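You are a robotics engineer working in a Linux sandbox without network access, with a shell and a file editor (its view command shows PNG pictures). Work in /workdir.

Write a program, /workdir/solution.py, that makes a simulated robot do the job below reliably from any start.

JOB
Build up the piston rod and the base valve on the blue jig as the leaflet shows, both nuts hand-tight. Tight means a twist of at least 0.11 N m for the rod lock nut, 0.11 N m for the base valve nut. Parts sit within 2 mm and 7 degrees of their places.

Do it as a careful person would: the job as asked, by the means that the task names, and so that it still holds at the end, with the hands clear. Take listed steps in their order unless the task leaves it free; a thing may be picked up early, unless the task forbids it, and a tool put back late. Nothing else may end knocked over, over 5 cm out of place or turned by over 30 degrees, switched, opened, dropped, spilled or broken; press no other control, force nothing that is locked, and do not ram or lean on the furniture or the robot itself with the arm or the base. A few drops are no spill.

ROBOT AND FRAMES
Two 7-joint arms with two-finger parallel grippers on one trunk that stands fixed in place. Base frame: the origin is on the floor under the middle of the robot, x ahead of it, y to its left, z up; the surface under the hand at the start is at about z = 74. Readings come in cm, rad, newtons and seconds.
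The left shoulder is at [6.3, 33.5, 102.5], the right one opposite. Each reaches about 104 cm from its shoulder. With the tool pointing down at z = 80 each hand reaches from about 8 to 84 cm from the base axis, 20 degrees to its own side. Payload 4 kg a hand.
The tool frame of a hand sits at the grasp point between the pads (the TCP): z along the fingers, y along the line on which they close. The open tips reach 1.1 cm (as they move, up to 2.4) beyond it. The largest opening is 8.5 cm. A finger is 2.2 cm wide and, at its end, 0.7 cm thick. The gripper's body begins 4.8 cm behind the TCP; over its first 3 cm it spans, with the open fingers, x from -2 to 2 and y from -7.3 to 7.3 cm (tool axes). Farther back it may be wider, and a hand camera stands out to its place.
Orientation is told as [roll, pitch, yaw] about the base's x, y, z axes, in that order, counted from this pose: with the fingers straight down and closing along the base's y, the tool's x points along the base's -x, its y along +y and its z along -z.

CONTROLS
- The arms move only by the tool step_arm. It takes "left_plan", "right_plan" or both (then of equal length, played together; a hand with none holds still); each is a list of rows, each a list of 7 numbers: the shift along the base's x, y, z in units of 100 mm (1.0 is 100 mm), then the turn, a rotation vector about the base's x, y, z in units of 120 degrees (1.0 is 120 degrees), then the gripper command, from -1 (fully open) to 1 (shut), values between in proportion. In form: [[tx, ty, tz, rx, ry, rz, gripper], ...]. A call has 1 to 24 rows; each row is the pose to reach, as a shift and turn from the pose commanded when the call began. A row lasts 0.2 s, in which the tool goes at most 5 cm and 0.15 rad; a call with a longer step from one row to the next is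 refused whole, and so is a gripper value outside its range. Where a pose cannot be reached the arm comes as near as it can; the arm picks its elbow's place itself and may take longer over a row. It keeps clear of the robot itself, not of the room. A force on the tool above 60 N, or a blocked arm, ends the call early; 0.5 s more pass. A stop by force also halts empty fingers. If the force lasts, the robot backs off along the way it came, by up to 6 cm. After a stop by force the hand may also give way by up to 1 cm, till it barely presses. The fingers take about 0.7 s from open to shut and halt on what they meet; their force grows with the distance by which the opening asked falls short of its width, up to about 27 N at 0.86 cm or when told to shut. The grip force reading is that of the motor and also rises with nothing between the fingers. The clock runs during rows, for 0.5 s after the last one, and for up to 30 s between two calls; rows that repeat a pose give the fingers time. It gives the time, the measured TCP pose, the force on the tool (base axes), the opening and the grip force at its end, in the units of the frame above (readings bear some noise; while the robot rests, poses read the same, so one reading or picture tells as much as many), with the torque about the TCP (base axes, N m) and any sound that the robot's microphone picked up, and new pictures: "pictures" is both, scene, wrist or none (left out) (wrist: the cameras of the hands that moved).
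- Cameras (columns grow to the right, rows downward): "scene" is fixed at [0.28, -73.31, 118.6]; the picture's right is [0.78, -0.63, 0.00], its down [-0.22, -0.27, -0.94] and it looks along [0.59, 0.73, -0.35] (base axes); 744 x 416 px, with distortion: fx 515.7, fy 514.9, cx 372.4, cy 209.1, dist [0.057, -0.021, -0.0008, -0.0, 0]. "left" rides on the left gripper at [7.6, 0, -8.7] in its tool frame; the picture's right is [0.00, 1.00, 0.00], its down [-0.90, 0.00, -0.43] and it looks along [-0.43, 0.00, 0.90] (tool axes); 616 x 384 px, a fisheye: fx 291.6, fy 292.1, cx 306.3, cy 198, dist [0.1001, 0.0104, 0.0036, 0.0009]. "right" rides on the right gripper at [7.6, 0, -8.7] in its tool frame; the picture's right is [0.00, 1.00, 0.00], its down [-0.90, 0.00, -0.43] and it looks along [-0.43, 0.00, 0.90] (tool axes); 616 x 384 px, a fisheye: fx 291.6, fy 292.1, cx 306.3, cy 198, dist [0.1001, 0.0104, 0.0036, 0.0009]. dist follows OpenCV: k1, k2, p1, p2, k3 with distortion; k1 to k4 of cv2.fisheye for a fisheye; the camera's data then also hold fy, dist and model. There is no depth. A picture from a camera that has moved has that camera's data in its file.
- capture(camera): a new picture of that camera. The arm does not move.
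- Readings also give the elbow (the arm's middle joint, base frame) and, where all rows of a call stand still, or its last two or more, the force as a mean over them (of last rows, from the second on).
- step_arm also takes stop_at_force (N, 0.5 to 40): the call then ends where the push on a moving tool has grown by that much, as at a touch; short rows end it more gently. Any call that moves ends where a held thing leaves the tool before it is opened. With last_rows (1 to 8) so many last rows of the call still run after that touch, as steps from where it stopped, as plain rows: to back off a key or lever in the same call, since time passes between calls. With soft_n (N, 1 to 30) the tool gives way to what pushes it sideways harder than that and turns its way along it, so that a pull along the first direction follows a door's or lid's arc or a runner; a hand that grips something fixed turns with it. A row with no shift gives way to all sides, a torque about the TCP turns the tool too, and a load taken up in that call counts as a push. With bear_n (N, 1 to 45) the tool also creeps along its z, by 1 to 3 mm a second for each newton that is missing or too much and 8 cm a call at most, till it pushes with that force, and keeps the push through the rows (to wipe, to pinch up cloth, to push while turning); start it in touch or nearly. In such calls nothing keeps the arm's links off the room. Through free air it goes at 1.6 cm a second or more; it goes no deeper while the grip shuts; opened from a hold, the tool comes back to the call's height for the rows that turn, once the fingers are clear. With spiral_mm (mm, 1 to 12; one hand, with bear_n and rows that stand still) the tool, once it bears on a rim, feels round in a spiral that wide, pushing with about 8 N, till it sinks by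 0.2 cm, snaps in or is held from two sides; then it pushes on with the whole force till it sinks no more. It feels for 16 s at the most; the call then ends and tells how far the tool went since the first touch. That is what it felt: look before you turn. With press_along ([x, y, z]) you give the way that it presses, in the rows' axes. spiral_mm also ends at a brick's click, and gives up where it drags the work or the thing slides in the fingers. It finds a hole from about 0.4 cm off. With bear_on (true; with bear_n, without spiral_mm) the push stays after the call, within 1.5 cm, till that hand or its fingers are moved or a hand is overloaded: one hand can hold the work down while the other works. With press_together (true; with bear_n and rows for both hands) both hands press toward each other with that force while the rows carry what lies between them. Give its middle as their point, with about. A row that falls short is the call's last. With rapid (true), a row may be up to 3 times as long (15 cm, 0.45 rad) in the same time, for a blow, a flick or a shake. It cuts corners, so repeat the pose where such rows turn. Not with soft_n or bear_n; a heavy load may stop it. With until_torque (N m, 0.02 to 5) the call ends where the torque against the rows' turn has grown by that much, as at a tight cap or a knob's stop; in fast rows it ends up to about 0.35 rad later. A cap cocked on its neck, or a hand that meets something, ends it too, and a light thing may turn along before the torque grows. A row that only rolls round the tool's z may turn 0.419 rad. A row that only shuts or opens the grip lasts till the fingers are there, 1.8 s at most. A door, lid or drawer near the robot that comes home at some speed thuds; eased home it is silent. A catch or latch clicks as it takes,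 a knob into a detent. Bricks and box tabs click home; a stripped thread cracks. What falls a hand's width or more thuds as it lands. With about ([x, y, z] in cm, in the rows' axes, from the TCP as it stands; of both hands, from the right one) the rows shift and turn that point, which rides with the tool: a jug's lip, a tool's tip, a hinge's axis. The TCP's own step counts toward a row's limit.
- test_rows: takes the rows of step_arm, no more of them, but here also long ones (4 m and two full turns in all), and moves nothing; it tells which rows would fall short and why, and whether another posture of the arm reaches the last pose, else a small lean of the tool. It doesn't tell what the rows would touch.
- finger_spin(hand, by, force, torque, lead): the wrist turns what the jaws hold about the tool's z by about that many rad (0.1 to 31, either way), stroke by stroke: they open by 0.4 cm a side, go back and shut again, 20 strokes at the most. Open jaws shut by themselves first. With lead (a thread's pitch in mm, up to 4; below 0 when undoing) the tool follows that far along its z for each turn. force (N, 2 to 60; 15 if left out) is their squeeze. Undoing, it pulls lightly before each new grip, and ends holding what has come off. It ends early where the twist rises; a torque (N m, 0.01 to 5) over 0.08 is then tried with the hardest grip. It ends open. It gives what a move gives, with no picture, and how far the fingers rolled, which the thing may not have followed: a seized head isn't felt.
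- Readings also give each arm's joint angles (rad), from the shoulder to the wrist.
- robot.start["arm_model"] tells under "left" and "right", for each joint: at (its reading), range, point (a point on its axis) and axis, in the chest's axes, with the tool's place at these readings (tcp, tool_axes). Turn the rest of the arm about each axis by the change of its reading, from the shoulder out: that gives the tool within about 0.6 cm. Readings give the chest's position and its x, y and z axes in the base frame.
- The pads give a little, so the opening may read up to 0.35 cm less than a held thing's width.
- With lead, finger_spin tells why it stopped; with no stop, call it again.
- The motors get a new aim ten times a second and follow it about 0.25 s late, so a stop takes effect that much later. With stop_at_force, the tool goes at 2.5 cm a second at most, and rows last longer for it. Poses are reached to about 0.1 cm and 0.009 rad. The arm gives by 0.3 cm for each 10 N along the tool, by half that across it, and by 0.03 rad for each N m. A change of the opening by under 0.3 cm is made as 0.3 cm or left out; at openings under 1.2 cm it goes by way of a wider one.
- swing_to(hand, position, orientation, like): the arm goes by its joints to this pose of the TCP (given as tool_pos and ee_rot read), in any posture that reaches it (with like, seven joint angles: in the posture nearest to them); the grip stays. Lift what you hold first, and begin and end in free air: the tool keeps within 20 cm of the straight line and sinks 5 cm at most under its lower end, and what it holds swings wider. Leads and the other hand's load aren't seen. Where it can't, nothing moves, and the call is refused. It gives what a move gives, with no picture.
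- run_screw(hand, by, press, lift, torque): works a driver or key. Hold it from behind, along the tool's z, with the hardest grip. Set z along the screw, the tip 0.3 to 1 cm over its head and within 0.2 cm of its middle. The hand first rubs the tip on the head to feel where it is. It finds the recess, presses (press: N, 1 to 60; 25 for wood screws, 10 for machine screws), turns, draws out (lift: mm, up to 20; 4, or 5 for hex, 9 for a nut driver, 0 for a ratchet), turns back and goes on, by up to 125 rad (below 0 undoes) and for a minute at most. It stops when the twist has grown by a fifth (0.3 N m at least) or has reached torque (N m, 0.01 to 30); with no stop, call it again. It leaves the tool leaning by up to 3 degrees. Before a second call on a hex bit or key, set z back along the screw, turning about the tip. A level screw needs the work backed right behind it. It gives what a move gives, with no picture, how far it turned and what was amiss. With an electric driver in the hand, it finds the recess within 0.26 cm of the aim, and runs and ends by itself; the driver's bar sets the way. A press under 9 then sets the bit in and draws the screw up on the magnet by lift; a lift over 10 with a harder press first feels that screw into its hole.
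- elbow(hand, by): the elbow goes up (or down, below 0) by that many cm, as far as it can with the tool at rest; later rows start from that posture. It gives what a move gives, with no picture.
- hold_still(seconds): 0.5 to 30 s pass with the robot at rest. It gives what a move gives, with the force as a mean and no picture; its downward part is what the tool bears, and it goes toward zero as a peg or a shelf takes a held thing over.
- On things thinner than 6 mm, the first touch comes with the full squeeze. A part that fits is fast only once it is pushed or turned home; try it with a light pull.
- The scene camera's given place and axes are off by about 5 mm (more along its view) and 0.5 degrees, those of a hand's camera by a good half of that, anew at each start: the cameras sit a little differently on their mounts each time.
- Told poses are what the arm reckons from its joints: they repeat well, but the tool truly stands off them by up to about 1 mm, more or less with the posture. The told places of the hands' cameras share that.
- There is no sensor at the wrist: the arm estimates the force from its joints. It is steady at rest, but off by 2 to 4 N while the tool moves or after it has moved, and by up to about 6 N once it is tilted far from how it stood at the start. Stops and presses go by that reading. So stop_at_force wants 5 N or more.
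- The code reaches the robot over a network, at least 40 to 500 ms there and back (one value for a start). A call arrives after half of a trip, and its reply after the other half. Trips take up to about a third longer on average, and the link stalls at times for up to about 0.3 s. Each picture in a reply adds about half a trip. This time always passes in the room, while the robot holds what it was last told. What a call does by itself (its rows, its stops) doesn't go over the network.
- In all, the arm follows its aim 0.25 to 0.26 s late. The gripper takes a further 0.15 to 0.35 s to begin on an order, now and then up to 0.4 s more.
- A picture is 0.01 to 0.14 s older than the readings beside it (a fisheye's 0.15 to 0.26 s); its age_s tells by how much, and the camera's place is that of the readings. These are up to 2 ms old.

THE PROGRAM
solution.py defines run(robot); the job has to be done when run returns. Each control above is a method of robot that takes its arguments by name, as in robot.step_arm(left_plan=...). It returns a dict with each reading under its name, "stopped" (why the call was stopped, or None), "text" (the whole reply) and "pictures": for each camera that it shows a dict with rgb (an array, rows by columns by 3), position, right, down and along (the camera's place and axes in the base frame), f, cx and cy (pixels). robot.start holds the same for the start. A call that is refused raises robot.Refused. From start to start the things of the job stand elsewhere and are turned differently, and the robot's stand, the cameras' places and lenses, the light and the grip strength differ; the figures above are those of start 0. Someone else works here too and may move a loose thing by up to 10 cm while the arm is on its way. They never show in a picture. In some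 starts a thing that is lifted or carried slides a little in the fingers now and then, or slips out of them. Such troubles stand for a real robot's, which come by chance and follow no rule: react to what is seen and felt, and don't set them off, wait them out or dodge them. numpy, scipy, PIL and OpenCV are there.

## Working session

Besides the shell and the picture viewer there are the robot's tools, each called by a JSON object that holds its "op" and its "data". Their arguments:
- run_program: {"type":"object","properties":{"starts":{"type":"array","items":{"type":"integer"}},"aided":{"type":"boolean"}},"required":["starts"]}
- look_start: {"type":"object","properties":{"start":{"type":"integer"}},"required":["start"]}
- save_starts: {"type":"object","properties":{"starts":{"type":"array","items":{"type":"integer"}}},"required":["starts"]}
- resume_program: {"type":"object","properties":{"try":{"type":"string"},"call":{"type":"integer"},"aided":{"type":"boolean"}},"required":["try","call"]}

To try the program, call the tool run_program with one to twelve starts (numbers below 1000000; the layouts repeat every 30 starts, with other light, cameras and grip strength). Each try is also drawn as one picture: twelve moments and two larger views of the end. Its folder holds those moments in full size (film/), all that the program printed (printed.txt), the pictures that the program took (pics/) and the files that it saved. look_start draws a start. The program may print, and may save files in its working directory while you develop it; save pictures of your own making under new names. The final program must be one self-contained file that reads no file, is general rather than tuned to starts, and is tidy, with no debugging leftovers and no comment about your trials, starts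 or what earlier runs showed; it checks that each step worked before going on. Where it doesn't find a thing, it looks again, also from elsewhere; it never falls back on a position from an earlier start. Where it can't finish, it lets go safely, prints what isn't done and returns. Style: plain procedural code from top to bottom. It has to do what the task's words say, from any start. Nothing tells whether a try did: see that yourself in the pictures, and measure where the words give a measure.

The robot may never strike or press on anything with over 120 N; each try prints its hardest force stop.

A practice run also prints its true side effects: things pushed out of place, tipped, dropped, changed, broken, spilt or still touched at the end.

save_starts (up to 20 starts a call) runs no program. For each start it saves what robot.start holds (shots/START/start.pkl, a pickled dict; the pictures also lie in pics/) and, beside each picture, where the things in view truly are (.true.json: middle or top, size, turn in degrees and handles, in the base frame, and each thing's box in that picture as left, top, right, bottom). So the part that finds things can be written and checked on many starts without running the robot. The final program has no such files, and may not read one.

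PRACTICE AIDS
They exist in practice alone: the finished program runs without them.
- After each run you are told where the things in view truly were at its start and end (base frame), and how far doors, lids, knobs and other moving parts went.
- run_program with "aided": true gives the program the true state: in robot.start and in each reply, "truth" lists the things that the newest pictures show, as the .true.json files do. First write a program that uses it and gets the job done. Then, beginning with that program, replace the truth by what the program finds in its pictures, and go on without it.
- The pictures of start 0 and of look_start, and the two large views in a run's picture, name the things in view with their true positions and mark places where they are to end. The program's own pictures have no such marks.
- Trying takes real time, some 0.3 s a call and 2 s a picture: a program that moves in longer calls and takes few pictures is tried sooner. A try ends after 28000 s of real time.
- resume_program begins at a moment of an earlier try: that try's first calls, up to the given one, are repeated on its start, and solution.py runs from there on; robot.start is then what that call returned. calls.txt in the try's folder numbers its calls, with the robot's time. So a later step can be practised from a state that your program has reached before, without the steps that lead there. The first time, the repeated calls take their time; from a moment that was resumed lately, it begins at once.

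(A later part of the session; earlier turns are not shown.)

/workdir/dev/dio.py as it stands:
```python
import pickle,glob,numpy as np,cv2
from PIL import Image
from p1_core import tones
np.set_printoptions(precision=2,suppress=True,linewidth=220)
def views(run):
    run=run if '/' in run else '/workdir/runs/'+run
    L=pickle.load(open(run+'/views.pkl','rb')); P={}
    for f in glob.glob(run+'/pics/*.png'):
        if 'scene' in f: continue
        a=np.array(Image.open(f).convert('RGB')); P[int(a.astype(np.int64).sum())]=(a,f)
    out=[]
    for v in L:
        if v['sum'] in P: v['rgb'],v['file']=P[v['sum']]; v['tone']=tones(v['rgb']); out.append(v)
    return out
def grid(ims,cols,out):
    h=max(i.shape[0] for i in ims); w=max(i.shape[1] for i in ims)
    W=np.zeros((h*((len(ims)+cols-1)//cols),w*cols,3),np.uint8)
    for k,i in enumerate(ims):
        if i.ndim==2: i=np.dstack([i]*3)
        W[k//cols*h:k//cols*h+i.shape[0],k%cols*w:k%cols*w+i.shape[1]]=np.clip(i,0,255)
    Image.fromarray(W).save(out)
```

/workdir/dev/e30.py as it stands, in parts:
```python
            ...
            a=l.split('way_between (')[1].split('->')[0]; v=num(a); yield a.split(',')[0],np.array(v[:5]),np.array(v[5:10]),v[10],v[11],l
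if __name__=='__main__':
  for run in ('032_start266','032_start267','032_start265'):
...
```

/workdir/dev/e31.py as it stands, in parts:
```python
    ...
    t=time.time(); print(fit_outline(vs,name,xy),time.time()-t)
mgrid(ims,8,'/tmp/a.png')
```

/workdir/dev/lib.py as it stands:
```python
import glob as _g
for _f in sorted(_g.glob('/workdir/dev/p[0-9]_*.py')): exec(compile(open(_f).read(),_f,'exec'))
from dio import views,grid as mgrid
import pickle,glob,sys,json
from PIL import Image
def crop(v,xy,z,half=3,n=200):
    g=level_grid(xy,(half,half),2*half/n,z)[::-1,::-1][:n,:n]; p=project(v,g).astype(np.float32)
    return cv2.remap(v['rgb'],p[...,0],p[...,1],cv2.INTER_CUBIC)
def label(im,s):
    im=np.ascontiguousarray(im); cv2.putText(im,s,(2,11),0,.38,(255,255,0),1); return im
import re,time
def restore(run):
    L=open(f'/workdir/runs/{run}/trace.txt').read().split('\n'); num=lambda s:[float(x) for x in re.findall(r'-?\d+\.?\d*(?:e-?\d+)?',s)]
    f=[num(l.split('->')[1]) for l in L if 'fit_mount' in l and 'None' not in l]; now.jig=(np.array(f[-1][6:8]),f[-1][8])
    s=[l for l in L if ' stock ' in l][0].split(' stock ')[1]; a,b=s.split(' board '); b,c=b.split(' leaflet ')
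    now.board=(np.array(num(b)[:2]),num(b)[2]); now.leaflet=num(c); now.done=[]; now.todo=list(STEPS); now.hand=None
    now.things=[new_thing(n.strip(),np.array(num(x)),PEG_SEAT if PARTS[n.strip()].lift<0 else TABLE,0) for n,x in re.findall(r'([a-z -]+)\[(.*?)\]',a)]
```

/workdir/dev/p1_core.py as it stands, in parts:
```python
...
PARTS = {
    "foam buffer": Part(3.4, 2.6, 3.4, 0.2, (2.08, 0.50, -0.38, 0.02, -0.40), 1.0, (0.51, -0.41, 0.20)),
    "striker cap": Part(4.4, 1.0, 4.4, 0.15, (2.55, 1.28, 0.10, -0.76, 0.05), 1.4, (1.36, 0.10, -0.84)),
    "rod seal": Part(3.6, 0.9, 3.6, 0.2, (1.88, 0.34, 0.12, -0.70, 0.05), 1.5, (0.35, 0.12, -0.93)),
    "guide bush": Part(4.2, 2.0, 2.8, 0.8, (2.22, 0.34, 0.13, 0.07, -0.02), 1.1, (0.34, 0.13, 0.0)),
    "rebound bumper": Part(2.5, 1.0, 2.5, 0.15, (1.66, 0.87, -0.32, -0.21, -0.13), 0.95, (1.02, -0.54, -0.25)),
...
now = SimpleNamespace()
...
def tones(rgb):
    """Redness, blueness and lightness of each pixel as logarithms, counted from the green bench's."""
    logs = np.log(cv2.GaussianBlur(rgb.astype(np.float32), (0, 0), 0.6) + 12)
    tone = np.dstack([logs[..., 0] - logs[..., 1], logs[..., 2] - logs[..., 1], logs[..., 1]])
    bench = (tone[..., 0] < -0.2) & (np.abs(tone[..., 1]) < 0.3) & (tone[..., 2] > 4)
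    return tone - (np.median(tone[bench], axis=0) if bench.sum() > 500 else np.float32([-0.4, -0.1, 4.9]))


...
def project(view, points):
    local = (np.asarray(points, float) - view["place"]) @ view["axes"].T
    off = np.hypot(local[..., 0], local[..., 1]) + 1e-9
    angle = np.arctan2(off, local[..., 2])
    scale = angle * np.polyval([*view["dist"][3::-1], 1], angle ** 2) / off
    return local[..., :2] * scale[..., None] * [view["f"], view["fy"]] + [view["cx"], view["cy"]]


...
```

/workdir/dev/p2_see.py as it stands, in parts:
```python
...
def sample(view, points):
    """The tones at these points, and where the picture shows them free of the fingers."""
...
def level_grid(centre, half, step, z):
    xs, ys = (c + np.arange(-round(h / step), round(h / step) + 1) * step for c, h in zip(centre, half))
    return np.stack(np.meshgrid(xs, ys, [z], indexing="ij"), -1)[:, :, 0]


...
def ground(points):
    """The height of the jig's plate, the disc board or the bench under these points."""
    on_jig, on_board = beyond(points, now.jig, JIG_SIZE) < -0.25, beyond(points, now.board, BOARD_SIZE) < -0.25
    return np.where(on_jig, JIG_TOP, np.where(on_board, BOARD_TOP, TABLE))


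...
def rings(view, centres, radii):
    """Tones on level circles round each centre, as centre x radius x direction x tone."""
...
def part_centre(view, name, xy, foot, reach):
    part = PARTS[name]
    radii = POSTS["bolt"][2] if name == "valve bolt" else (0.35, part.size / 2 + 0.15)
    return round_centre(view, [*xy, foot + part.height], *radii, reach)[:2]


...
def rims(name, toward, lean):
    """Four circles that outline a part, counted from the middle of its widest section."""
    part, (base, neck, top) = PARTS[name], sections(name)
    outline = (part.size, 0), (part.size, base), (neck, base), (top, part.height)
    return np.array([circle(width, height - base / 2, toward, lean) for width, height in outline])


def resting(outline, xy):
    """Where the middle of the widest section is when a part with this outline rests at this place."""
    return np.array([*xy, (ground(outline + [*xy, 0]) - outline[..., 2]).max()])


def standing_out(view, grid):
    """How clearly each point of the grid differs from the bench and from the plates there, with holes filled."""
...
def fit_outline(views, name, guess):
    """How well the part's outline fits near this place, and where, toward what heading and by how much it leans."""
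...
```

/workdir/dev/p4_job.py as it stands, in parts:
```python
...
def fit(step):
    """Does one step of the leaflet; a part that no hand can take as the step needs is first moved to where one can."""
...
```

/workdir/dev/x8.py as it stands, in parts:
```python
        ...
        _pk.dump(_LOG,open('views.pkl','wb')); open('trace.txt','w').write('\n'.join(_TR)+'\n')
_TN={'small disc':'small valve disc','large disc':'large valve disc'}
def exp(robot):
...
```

```bash
cd /workdir/dev; cat > ins.py <<'E'
from lib import *
import os
def load(run):
    f=f'/tmp/ins_{run}.pkl'
    if os.path.exists(f): return pickle.load(open(f,'rb'))
    out=[]
    for d in sorted(glob.glob(f'/workdir/runs/{run}_*')):
        G={}
        for v in views(d):
            if v['tag']=='inspect': v.pop('tone'); G.setdefault(v['target'][2],[]).append(v)
        out+=[(d[-3:],k,vs) for k,vs in G.items()]
    pickle.dump(out,open(f,'wb')); return out
def prep(vs):
    now.jig,now.board=vs[0]['jig'],vs[0]['board']
    return [dict(v,tone=tones(v['rgb'])) for v in vs]
TN={'small disc':'small valve disc','large disc':'large valve disc'}
def true(vs):
    name,xy,_=vs[0]['target']
    t=[t for v in vs for t in (v['truth'] or []) if t['name']==TN.get(name,name) and np.hypot(*np.subtract(t['centre'][:2],xy))<4]
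    return min(t,key=lambda t:np.hypot(*np.subtract(t['centre'][:2],xy))) if t else None
def zoom(v,p,n=110,half=2.9,outline=None):
    c=project(v,p); s=n/(2*half/np.linalg.norm(p-v['place'])*v['f']*1.1)
    M=np.array([[s,0,n/2-s*c[0]],[0,s,n/2-s*c[1]]]); im=cv2.warpAffine(v['rgb'],M,(n,n),flags=cv2.INTER_CUBIC)
    if outline is not None:
        for k,r in enumerate(outline):
            for q in project(v,r)[::2]*s+M[:,2]:
                if 0<=q[0]<n-1 and 0<=q[1]<n-1: im[int(q[1]+.5),int(q[0]+.5)]=(255,0,255) if k<3 else (255,255,0)
    return im
def tile(st,k,vs,fit,n=110):
    name=vs[0]['target'][0]; m,xy,to,lean=fit[:4]; o=rims(name,to,lean); p=resting(o,xy) if len(xy)==2 else xy
    im=np.zeros((n,n*4+4,3),np.uint8)
    for i,v in enumerate(vs[:4]): im[:,i*n:(i+1)*n]=zoom(v,p,n,max(PARTS[name][:2])*.55+.9,o+p)
    t=true(vs); return label(im,f"{st}@{k} {name} m{m:.2f} lean {lean:.0f} n{len(vs)}"+(f" T{t['tilt']} d{np.hypot(*np.subtract(t['centre'][:2],xy[:2])):.1f}" if t else ''))
if __name__=='__main__':
    D=load(sys.argv[1]); print(len(D)); a,b=int(sys.argv[2]),int(sys.argv[3]); ims=[]
    for st,k,vs in D[a:b]:
        vs=prep(vs); ims.append(tile(st,k,vs,fit_outline(vs,*vs[0]['target'][:2])))
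    mgrid(ims,3,'/tmp/a.png')
E
python ins.py 033 0 30
```

```text
85
```

View /tmp/a.png

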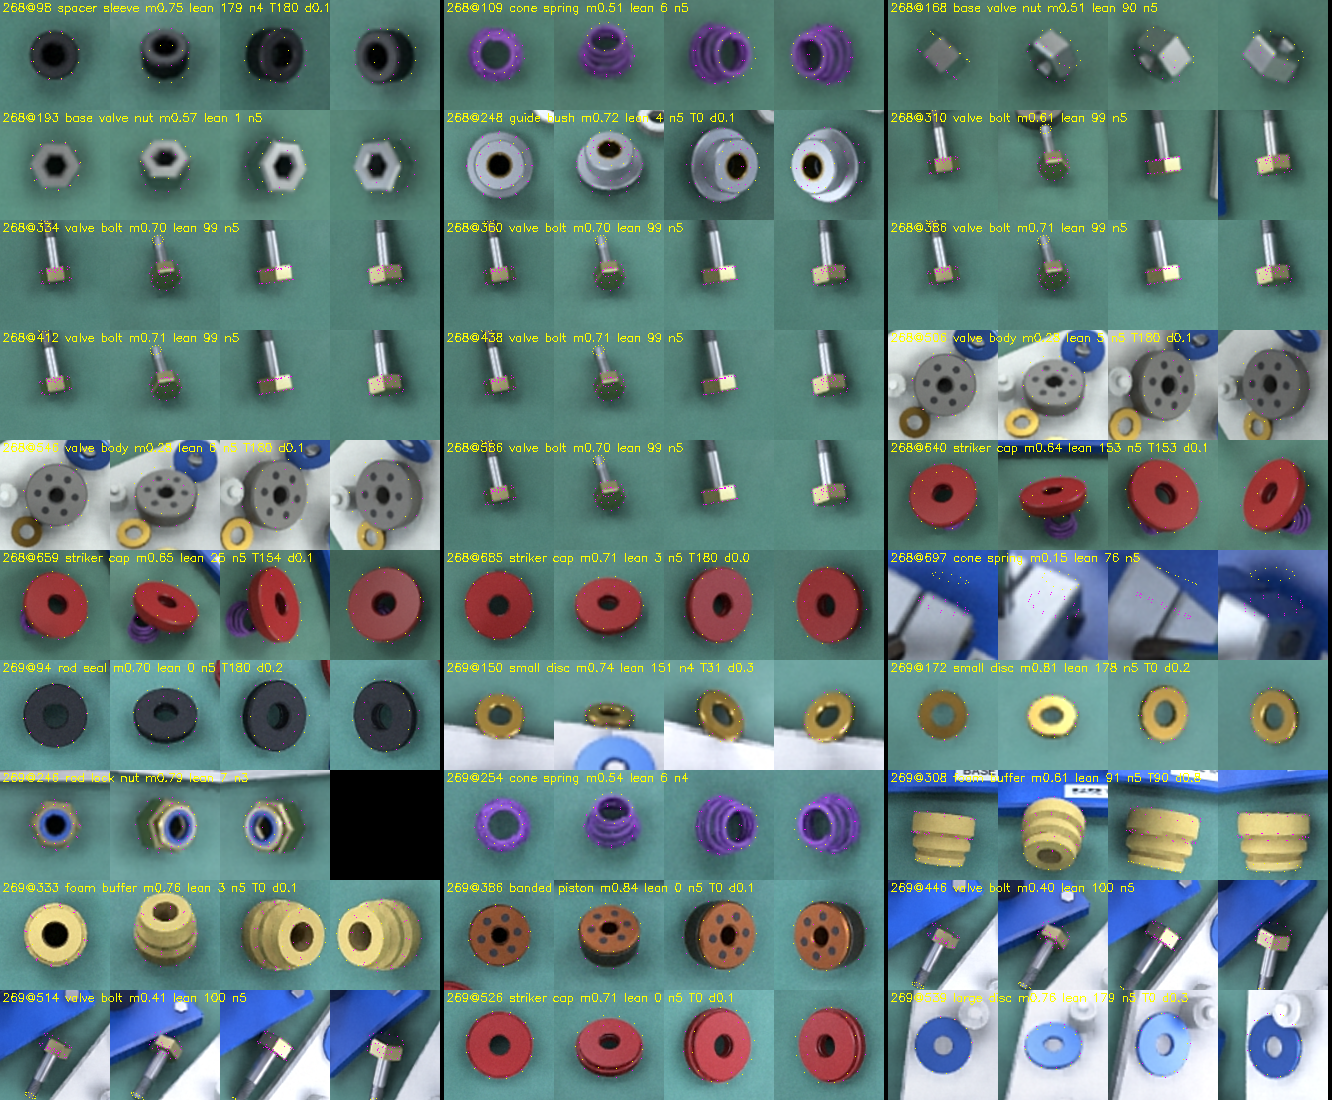

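```bash
cd /workdir/dev; python ins.py 033 30 60; cp /tmp/a.png /tmp/b.png; python ins.py 033 60 85; awk '$1>=310 && $1<=336' ../runs/033_start268/trace.txt | cut -c1-250
```

```text
85
85
 310  717.0 survey  -> 
 310  717.0 take_stock ((view,view,view,view,view,view,view,view)) -> True
 310  717.0 stock base valve nut[38.06  4.16] spring collar[37.93 35.38] guide bush[41.29 39.6 ] spacer sleeve[ 43.84 -25.74] foam buffer[44.21 15.96] cone spring[51.11  9.07] banded piston[ 57.48 -30.49] rod lock nut[58.51 33.6 ] valve bolt[58.76 -1
 310  717.0 >inspect (<valve bolt [58.76 -1.67] foot 74.0 lean None to 0>)
 322  743.8  fit_outline ((view,view,view,view,view),valve bolt,[58.76 -1.67]) -> (0.61,[58.42 -1.76],8.63,99.22)
 322  743.8  truth 
 322  743.8 inspect  -> None
 322  743.8 choose_turn (<valve bolt [58.42 -1.76] foot 74.0 lean 99.22 to 9>) -> <turn valve bolt right grip [58.15 -1.8  76.91  8.63  8.  ] -> t17 w1.9 pt [0.   0.   1.94] rest 1.05>
 323  748.1 >grasp (<turn valve bolt right grip [58.15 -1.8  76.91  8.63  8.  ] -> t17 w1.9 pt [0.   0.   1.94] rest 1.05>,[58.15 -1.8  81.91  8.63  8.  ],[58.15 -1.8  76.91  8.63  8.  ])
 327  757.4  holds (<turn valve bolt right grip [58.15 -1.8  76.91  8.63  8.  ] -> t17 w1.9 pt [0.   0.   1.94] rest 1.05>) -> True
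 329  761.1  holds (<turn valve bolt right grip [58.15 -1.8  76.91  8.63  8.  ] -> t17 w1.9 pt [0.   0.   1.94] rest 1.05>) -> True
 329  761.1 grasp  -> True
 329  761.1 >set_down (<turn valve bolt right grip [58.15 -1.8  76.91  8.63  8.  ] -> t17 w1.9 pt [0.   0.   1.94] rest 1.05>)
 329  761.1   choose ((<valve bolt [46.  0.] foot 74.0 lean 0 to 0>),(38,30,46,22),(valve bolt,nest,3.55)) -> <valve bolt [46.  0.] left t38 -70/-10 post None>
 329  761.1  choose_place (<turn valve bolt right grip [58.15 -1.8  76.91  8.63  8.  ] -> t17 w1.9 pt [0.   0.   1.94] rest 1.05>) -> (<valve bolt [46.  0.] foot 74.0 lean 0 to 0>,([ 45.43  -0.09 106.     8.7   17.22],[45.43 -0.09 81.9   8.7  17.22],
 329  761.1   way_between (right,[58.16 -1.79 81.93  8.7   7.79],[45.43 -0.09 81.9   8.7  17.22],1.90,0.95) -> ([52.16 -1.79 81.93  8.7   7.79],[52.16 -1.79 81.9   8.7   7.79],[45.43 -0.09 81.9   8.7  17.22])
 330  765.0  carry (<turn valve bolt right grip [58.15 -1.8  76.91  8.63  8.  ] -> t17 w1.9 pt [0.   0.   1.94] rest 1.05>,[45.43 -0.09 81.9   8.7  17.22]) -> True
 330  765.0  elbow off [-1.8   1.72 -0.18] joints [ 0.12  0.    0.18  0.01 -0.26 -0.03  0.23]
 330  765.0  holds (<turn valve bolt right grip [58.15 -1.8  76.91  8.63  8.  ] -> t17 w1.9 pt [0.   0.   1.94] rest 1.05>) -> True
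 334  777.2 set_down  -> None
 334  777.2 >inspect (<valve bolt [46.  0.] foot 74.0 lean None to 0>)
```

View /tmp/b.png

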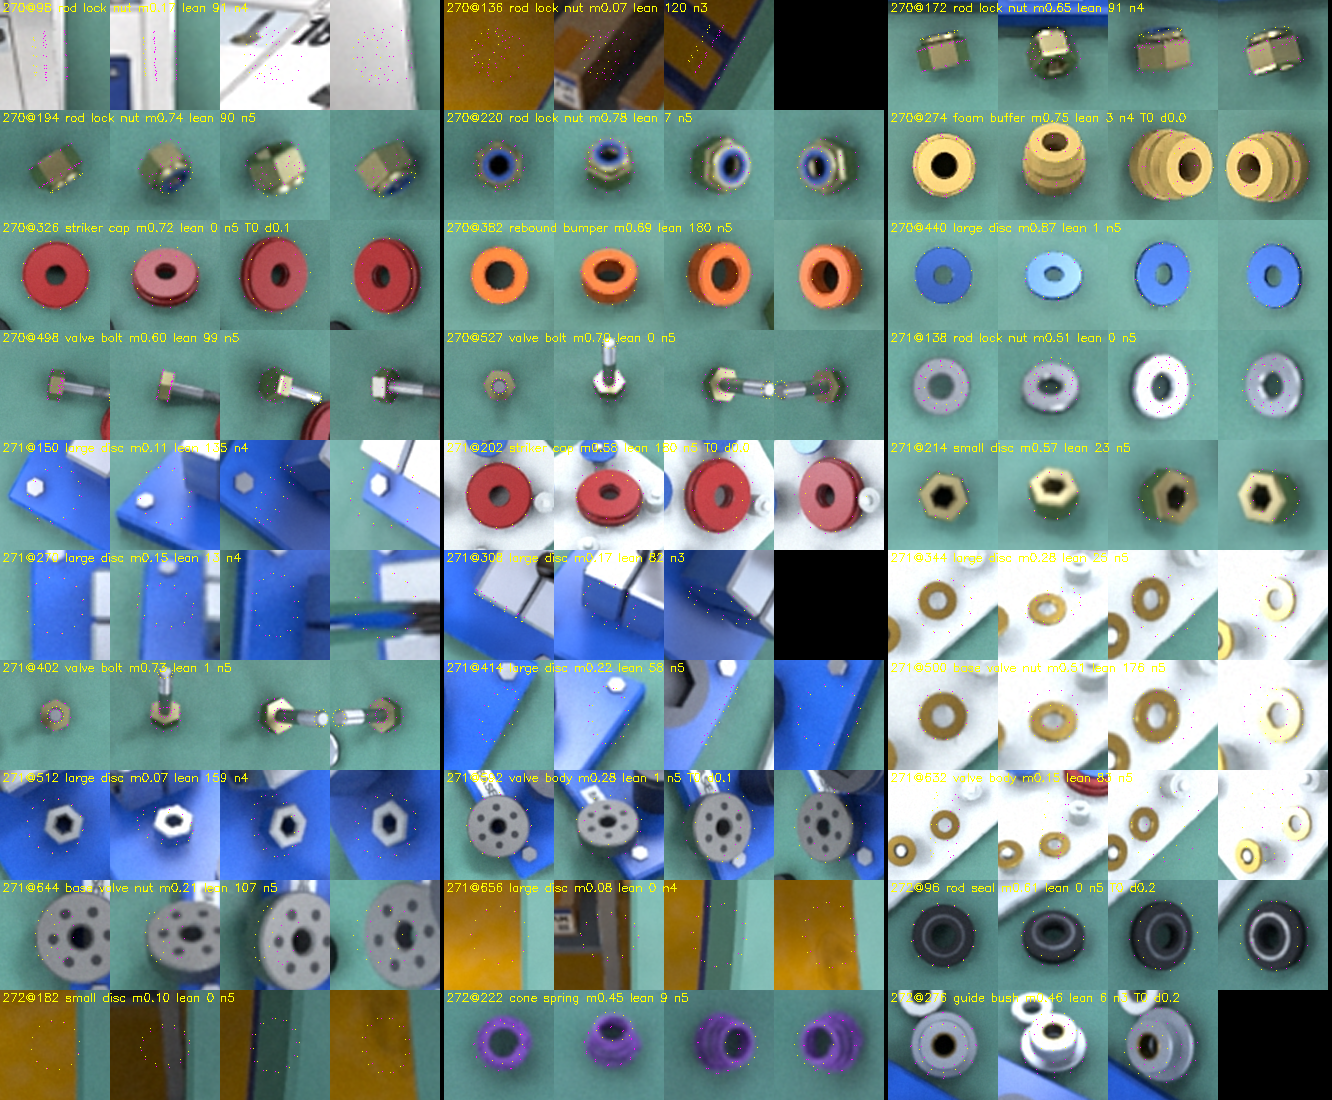

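View /tmp/a.png

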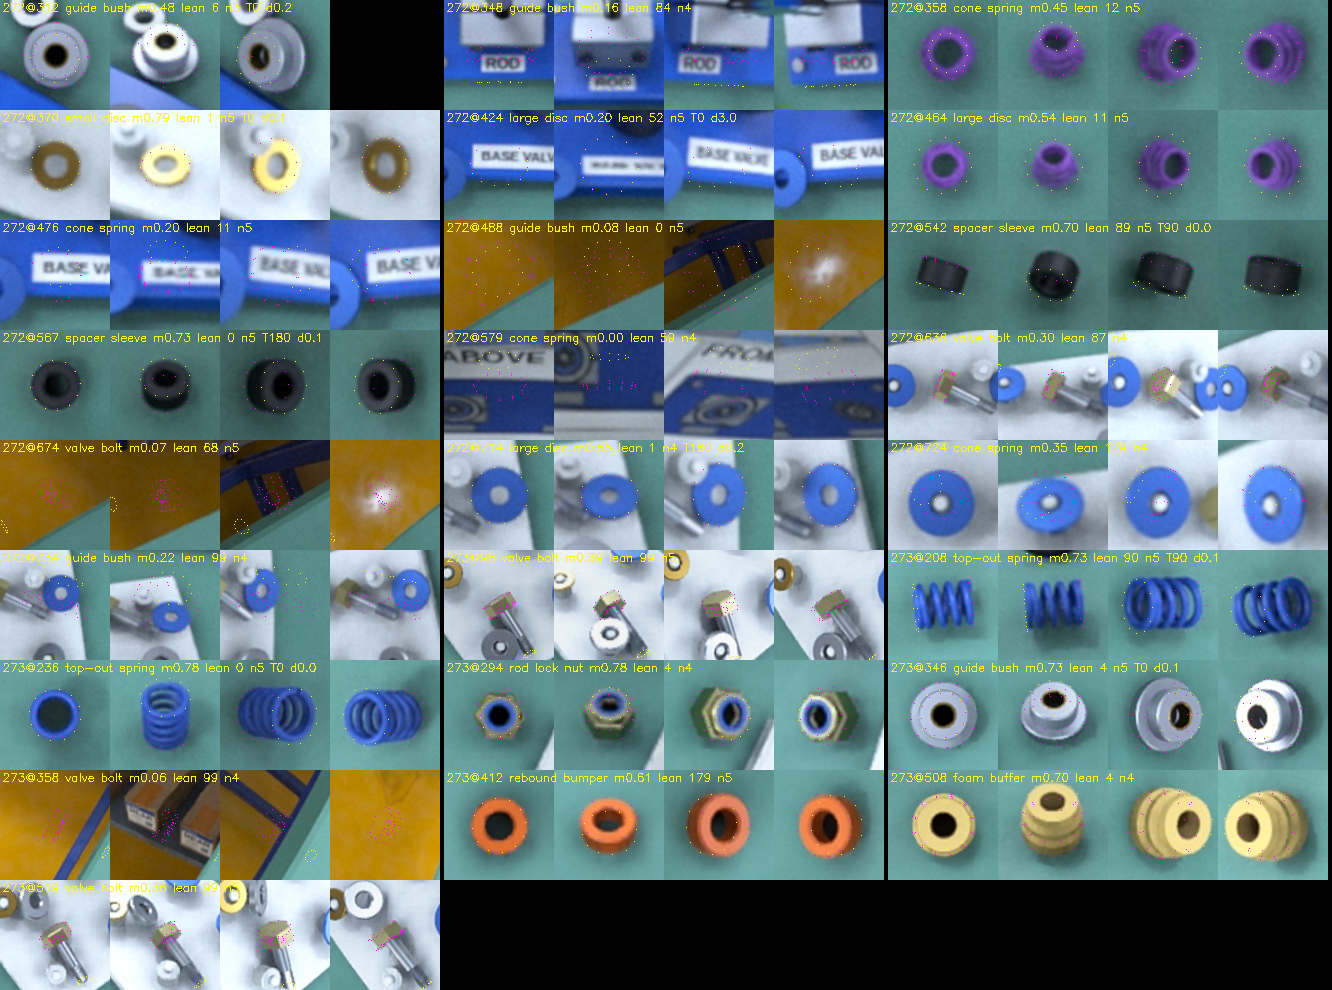

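```bash
cd /workdir/dev; cat > e32.py <<'E'
from ins import *
D=load('033'); ims=[]
for i in (16,28,36,18,56):
    st,k,vs=D[i]; vs=prep(vs); m,xy,to,lean=fit_outline(vs,*vs[0]['target'][:2])
    ims+=[label(zoom(v,np.r_[xy,74.5],200,3),f'{i} T{true(vs)["tilt"]}') for v in vs[1:4]]
mgrid(ims,6,'/tmp/a.png')
E
python e32.py; ls /workdir/*.png /workdir/dev/*.png 2>/dev/null | head; grep -A8 'base valve nut' ../runs/033_start270/trace.txt | grep -v ' stock ' | grep -m8 -i 'base valve' | cut -c1-200
```

```text
 539 1166.7 choose ((<base valve nut [ 65.92 -37.02] foot 74.0 lean 0 to 0>),(38,30,46,22,54)) -> <base valve nut [ 65.92 -37.02] right t38 0/-180 post None>
 539 1166.7 >take (<base valve nut [ 65.92 -37.02] right t38 0/-180 post None>)
 543 1180.6  part_centre (view,base valve nut,[ 65.92 -37.02],74.00,0.84) -> [ 65.83 -37.  ]
 543 1180.6  face_share (view,base valve nut,[ 65.83 -37.  ],74.00) -> 1.00
 544 1183.4 choose ((<base valve nut [ 65.83 -37.  ] foot 74.0 lean 0 to 0>),(38,30,46,22,54)) -> <base valve nut [ 65.83 -37.  ] right t38 -6/-180 post None>
 544 1183.4 >take (<base valve nut [ 65.83 -37.  ] right t38 -6/-180 post None>)
 547 1188.8  part_centre (view,base valve nut,[ 65.83 -37.  ],74.00,0.84) -> [ 65.81 -37.  ]
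 547 1188.8  face_share (view,base valve nut,[ 65.81 -37.  ],74.00) -> 1.00
```

View /tmp/a.png

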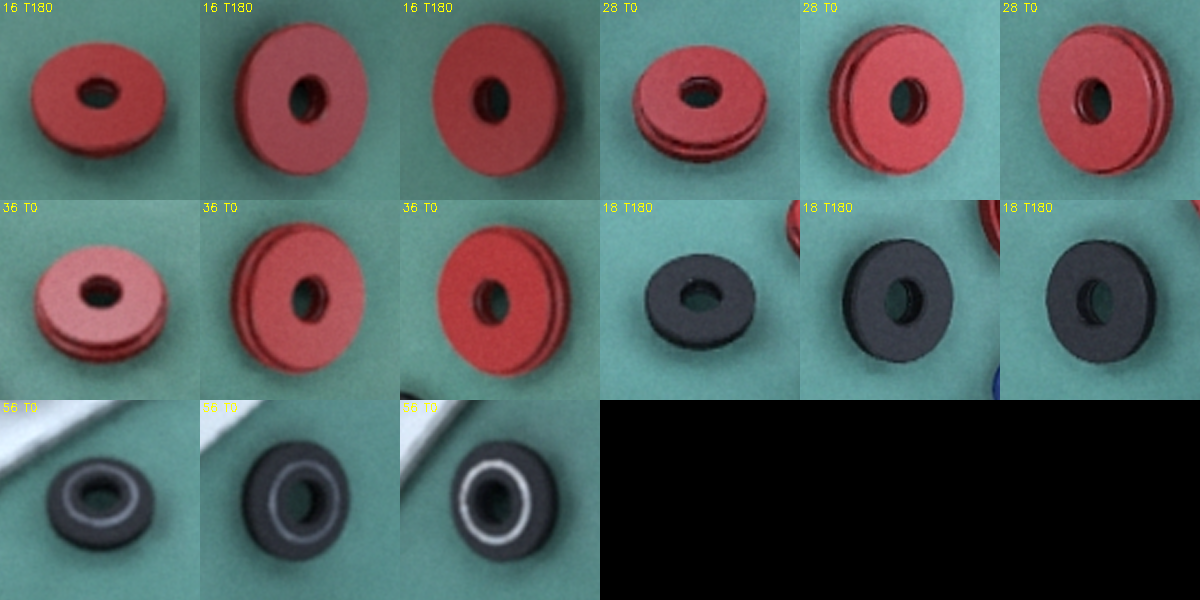

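```bash
cd /workdir/dev; awk '$1>=547' ../runs/033_start270/trace.txt | cut -c1-200 | head -14; cat > e33.py <<'E'
from ins import *
D=load('033')
F={17,30,31,41,42,44,45,46,47,49,50,51,53,54,55,57,61,64,65,66,67,70,72,74,75,81}
fits=[fit_outline(prep(vs),*vs[0]['target'][:2]) for st,k,vs in D]; pickle.dump(fits,open('/tmp/fits.pkl','wb'))
for ids,name,rr in (((16,28,36,43),'striker cap',np.arange(1.5,2.45,.1)),((18,56),'rod seal',np.arange(.8,1.75,.1)),((21,34,79,44),'rod lock nut',np.arange(.3,.95,.07))):
    print(name,rr)
    for i in ids:
        vs=prep(D[i][2]); xy=fits[i][1]; z=float(ground(xy)); P=[]
        for v in vs:
            c=part_centre(v,name,xy,z,.36); t=rings(v,[*c,z+PARTS[name].height],rr)[0]; P.append(t.mean(axis=1))
        P=np.array(P); print(i,'red',P.mean(0)[:,0] if 'cap' in name else P.mean(0)[:,2] if 'seal' in name else P.mean(0)[:,1]); 
        if 'cap' in name: print('   light',P.mean(0)[:,2])
E
python e33.py
```

```text
 547 1188.8  part_centre (view,base valve nut,[ 65.83 -37.  ],74.00,0.84) -> [ 65.81 -37.  ]
 547 1188.8  face_share (view,base valve nut,[ 65.81 -37.  ],74.00) -> 1.00
 547 1188.8  >grasp (<base valve nut [ 65.81 -37.  ] right t38 -6/-180 post None>,[ 65.18 -36.93  82.1   -5.79  38.  ],[ 65.18 -36.93  76.75  -5.79  38.  ])
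 551 1196.6   holds (<base valve nut [ 65.81 -37.  ] right t38 -6/-180 post None>) -> True
 552 1198.4   move! right want [ 65.18 -36.93  78.75  -5.79  38.  ] at [ 65.17 -36.89  78.79  -6.15  37.87] F [-1.8, 2.4, -1.6] w 0.76 stopped in row 7 (right hand): the held thing left the tool; the 
 553 1199.6   holds (<base valve nut [ 65.81 -37.  ] right t38 -6/-180 post None>) -> False
 553 1199.6  grasp  -> False
 554 1201.6 take  -> False
striker cap [1.5 1.6 1.7 1.8 1.9 2.  2.1 2.2 2.3 2.4]
16 red [1.26 1.26 1.26 1.26 1.25 1.23 1.1  0.74 0.36 0.13]
   light [-0.74 -0.74 -0.74 -0.74 -0.74 -0.77 -0.79 -0.65 -0.45 -0.33]
28 red [1.25 1.24 1.24 1.27 1.3  1.21 0.93 0.57 0.27 0.1 ]
   light [-0.69 -0.69 -0.71 -0.8  -0.91 -0.86 -0.66 -0.5  -0.36 -0.24]
36 red [1.17 1.16 1.17 1.2  1.22 1.16 0.92 0.58 0.27 0.11]
   light [-0.6  -0.61 -0.64 -0.73 -0.82 -0.8  -0.66 -0.5  -0.37 -0.26]
43 red [1.22 1.22 1.22 1.23 1.22 1.12 0.85 0.59 0.44 0.37]
   light [-0.7  -0.7  -0.73 -0.81 -0.88 -0.83 -0.54 -0.25 -0.08  0.03]
rod seal [0.8 0.9 1.  1.1 1.2 1.3 1.4 1.5 1.6 1.7]
18 red [-0.98 -0.9  -0.87 -0.87 -0.87 -0.87 -0.87 -0.88 -0.93 -1.01]
56 red [-0.96 -0.8  -0.55 -0.4  -0.53 -0.77 -0.88 -0.89 -0.86 -0.75]
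rod lock nut [0.3  0.37 0.44 0.51 0.58 0.65 0.72 0.79 0.86 0.93]
21 red [ 0.38  0.54  0.55  0.46  0.26  0.03 -0.11 -0.15 -0.13 -0.09]
34 red [ 0.38  0.51  0.52  0.43  0.25  0.07 -0.07 -0.13 -0.12 -0.1 ]
79 red [ 0.41  0.52  0.51  0.4   0.23  0.04 -0.09 -0.14 -0.13 -0.09]
44 red [-0.28 -0.25 -0.22 -0.21 -0.21 -0.21 -0.2  -0.19 -0.16 -0.13]
```

```bash
cd /workdir/dev; cat > e34.py <<'E'
from ins import *
D=load('033'); fits=pickle.load(open('/tmp/fits.pkl','rb'))
F={17,30,31,41,42,44,45,46,47,49,50,51,53,54,55,57,61,64,65,66,67,70,72,74,75,81}
def shape_of(view,grid,points):
    ray = points - view["place"]
    flat = view["place"] + ray * (grid[0, 0, 2] - view["place"][2]) / ray[..., 2:]
    cells = ((flat - grid[0, 0])[..., 1::-1] / (grid[1, 0, 0] - grid[0, 0, 0]) * 16).astype(np.int32)
    shape = np.zeros(grid.shape[:2], np.uint8)
    for pair in (cells[:2], cells[2:]): cv2.fillConvexPoly(shape, cv2.convexHull(pair.reshape(-1, 2)), 1, shift=4)
    return shape
rows=[]
for i,(st,k,vs) in enumerate(D):
    vs=prep(vs); name=vs[0]['target'][0]; m,xy,to,lean=fits[i]; o=rims(name,to,lean); pts=o+resting(o,xy)
    grid=level_grid(xy,(6,6),.07,float(ground(xy))+.5); T=[];E=[]
    for v in vs:
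        t,c=sample(v,grid); s=shape_of(v,grid,pts); k3=np.ones((3,3),np.uint8)
        T.append(t[cv2.erode(s,k3)>0])
        d=ndimage.distance_transform_edt(1-s)-ndimage.distance_transform_edt(s); d=cv2.GaussianBlur(d,(0,0),1.5); gy,gx=np.gradient(d); b=np.argwhere(s-cv2.erode(s,k3)); n=np.c_[gy[tuple(b.T)],gx[tuple(b.T)]]; n/=np.linalg.norm(n,axis=1)[:,None]+1e-9
        g=lambda a:t[tuple(np.clip(np.round(b+a*n).astype(int),0,len(t)-1).T)]*[1,1,.6]
        E.append((np.max([np.linalg.norm(g(a+2)-g(a-2),axis=1) for a in (-1,0,1)],axis=0)>.2).mean())
    T=np.vstack(T); rows.append((name,i in F,i,m,np.mean(E),np.median(T,axis=0)))
for r in sorted(rows,key=lambda r:r[:2]): print(r[0][:12],'F' if r[1] else ' ',r[2],'%.2f e%.2f'%r[3:5],r[5], '' if r[1] else np.array(PARTS[r[0]].spot[1:4]))
E
python e34.py | awk '{k=$1$2; if(k==p) sub(/\] \[.*/,"]"); p=k; print}'
```

```text
banded pisto   25 0.84 e1.00 [ 0.8  -0.29 -0.53] [ 0.81 -0.26 -0.59]
base valve n   2 0.51 e0.55 [ 0.24  0.07 -0.14] [ 0.32  0.08 -0.07]
base valve n   3 0.57 e0.68 [ 0.3   0.09 -0.12]
base valve n F 50 0.51 e0.63 [ 0.43 -0.14 -0.03] 
base valve n F 54 0.21 e0.62 [ 0.36  0.08 -0.15] 
cone spring   1 0.51 e1.00 [ 0.65  0.65 -0.71] [ 0.56  0.55 -0.48]
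cone spring   22 0.54 e1.00 [ 0.65  0.63 -0.68]
cone spring   58 0.45 e0.98 [ 0.66  0.65 -0.67]
cone spring   62 0.45 e0.99 [ 0.66  0.65 -0.68]
cone spring F 17 0.15 e0.39 [ 0.09  0.61 -0.67] 
cone spring F 66 0.20 e0.66 [0.31 0.16 0.15] 
cone spring F 70 0.00 e0.31 [ 0.26  0.29 -0.52] 
cone spring F 74 0.35 e0.61 [-0.03  0.56 -0.15] 
foam buffer   23 0.61 e1.00 [ 0.49 -0.39  0.1 ] [ 0.5  -0.38  0.02]
foam buffer   24 0.76 e1.00 [ 0.5  -0.39  0.05]
foam buffer   35 0.75 e1.00 [ 0.49 -0.4   0.03]
foam buffer   83 0.70 e1.00 [ 0.48 -0.38  0.05]
guide bush   4 0.72 e0.86 [0.32 0.13 0.05] [0.34 0.13 0.07]
guide bush   59 0.46 e0.89 [0.33 0.13 0.04]
guide bush   60 0.48 e0.85 [0.33 0.13 0.04]
guide bush   80 0.73 e0.88 [0.33 0.12 0.01]
guide bush F 61 0.16 e0.60 [ 0.17  0.35 -0.44] 
guide bush F 67 0.08 e0.56 [ 0.7  -1.21 -0.45] 
guide bush F 75 0.22 e0.35 [ 0.08  0.1  -0.09] 
large disc   29 0.76 e0.95 [ 0.03  0.45 -0.05] [ 0.    0.56 -0.25]
large disc   38 0.87 e0.96 [-0.06  0.56 -0.26]
large disc   73 0.65 e0.99 [-0.03  0.6  -0.26]
large disc F 42 0.11 e0.29 [ 0.06  0.52 -0.13] 
large disc F 45 0.15 e0.27 [-0.12  0.68 -0.39] 
large disc F 46 0.17 e0.75 [-0.06  0.64 -0.72] 
large disc F 47 0.28 e0.43 [0.38 0.03 0.19] 
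large disc F 49 0.22 e0.42 [-0.25  0.71 -0.34] 
large disc F 51 0.07 e0.30 [ 0.1   0.56 -0.54] 
large disc F 55 0.08 e0.53 [ 0.65 -0.83 -0.5 ] 
large disc F 64 0.20 e0.70 [0.23 0.3  0.09] 
large disc F 65 0.54 e0.87 [ 0.56  0.56 -0.58] 
rebound bump   37 0.69 e1.00 [ 0.92 -0.44 -0.25] [ 0.87 -0.32 -0.21]
rebound bump   82 0.61 e1.00 [ 0.95 -0.43 -0.38]
rod lock nut   21 0.79 e1.00 [ 0.26 -0.09 -0.29] [ 0.29  0.04 -0.21]
rod lock nut   32 0.65 e0.99 [ 0.37 -0.22 -0.25]
rod lock nut   33 0.74 e0.98 [ 0.32 -0.22 -0.26]
rod lock nut   34 0.78 e1.00 [ 0.26 -0.08 -0.34]
rod lock nut   79 0.78 e1.00 [ 0.24 -0.09 -0.32]
rod lock nut F 30 0.17 e0.25 [0.36 0.07 0.22] 
rod lock nut F 31 0.07 e0.58 [ 0.66 -0.3  -0.8 ] 
rod lock nut F 41 0.51 e0.86 [ 0.32  0.11 -0.01] 
rod seal   18 0.70 e1.00 [ 0.33  0.12 -0.9 ] [ 0.34  0.12 -0.7 ]
rod seal   56 0.61 e0.88 [ 0.32  0.11 -0.88]
small disc   19 0.74 e1.00 [ 0.5  -0.47 -0.24] [ 0.49 -0.28 -0.2 ]
small disc   20 0.81 e1.00 [ 0.48 -0.46 -0.26]
small disc   63 0.79 e0.98 [ 0.46 -0.28 -0.01]
small disc F 44 0.57 e0.97 [ 0.37 -0.23 -0.35] 
small disc F 57 0.10 e0.59 [ 0.71 -1.33 -0.35] 
spacer sleev   0 0.75 e1.00 [ 0.32  0.11 -0.96] [ 0.24  0.09 -0.88]
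spacer sleev   68 0.70 e1.00 [ 0.28  0.1  -0.9 ]
spacer sleev   69 0.73 e1.00 [ 0.31  0.11 -0.91]
striker cap   14 0.64 e1.00 [ 1.2   0.1  -0.74] [ 1.28  0.1  -0.76]
striker cap   15 0.65 e1.00 [ 1.18  0.1  -0.72]
striker cap   16 0.71 e1.00 [ 1.23  0.09 -0.76]
striker cap   28 0.71 e0.99 [ 1.2   0.1  -0.72]
striker cap   36 0.72 e1.00 [ 1.15  0.09 -0.75]
striker cap   43 0.58 e0.84 [ 1.18  0.1  -0.81]
top-out spri   77 0.73 e0.95 [-0.04  0.63 -0.67] [-0.02  0.59 -0.65]
top-out spri   78 0.78 e0.99 [-0.01  0.63 -0.69]
valve body   11 0.28 e0.64 [ 0.37  0.08 -0.23] [ 0.37  0.08 -0.21]
valve body   12 0.28 e0.61 [ 0.37  0.08 -0.23]
valve body   52 0.28 e0.84 [ 0.36  0.08 -0.24]
valve body F 53 0.15 e0.26 [0.37 0.05 0.3 ] 
valve bolt   5 0.61 e0.98 [ 0.32  0.05 -0.13] [ 0.35 -0.15 -0.18]
valve bolt   6 0.70 e0.97 [ 0.32  0.04 -0.13]
valve bolt   7 0.70 e0.98 [ 0.32  0.03 -0.14]
valve bolt   8 0.71 e0.98 [ 0.32  0.04 -0.14]
valve bolt   9 0.71 e0.98 [ 0.32  0.03 -0.15]
valve bolt   10 0.71 e0.98 [ 0.31  0.03 -0.14]
valve bolt   13 0.70 e0.98 [ 0.32  0.04 -0.14]
valve bolt   26 0.40 e0.96 [ 0.32  0.07 -0.12]
valve bolt   27 0.41 e0.95 [ 0.32  0.07 -0.12]
valve bolt   39 0.60 e0.97 [ 0.31  0.04 -0.2 ]
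valve bolt   40 0.70 e0.99 [ 0.32 -0.08 -0.14]
valve bolt   48 0.73 e0.99 [ 0.31 -0.09 -0.17]
valve bolt   71 0.30 e0.62 [ 0.35  0.07 -0.08]
valve bolt   76 0.39 e0.61 [ 0.36  0.02 -0.1 ]
valve bolt   84 0.36 e0.70 [ 0.36  0.01 -0.08]
valve bolt F 72 0.07 e0.60 [ 0.71 -1.25 -0.47] 
valve bolt F 81 0.06 e0.52 [ 0.6  -0.36 -0.44] 
```

```bash
cd /workdir/dev; cat > e35.py <<'E'
from ins import *
D=load('033'); ims=[]
for i in (11,52,59,26,76,64,62,2):
    st,k,vs=D[i]; vs=prep(vs); name,xy,_=vs[0]['target']; grid = level_grid(xy, (6, 6), 0.07, float(ground(xy)) + 0.5)
    for v in vs[:2]: ims+=[crop(v,xy,grid[0,0,2],6,166),cv2.resize(standing_out(v,grid)[::-1,::-1]*255,(166,166))]
mgrid(ims,8,'/tmp/a.png')
E
python e35.py
```

```text
(no output)
```

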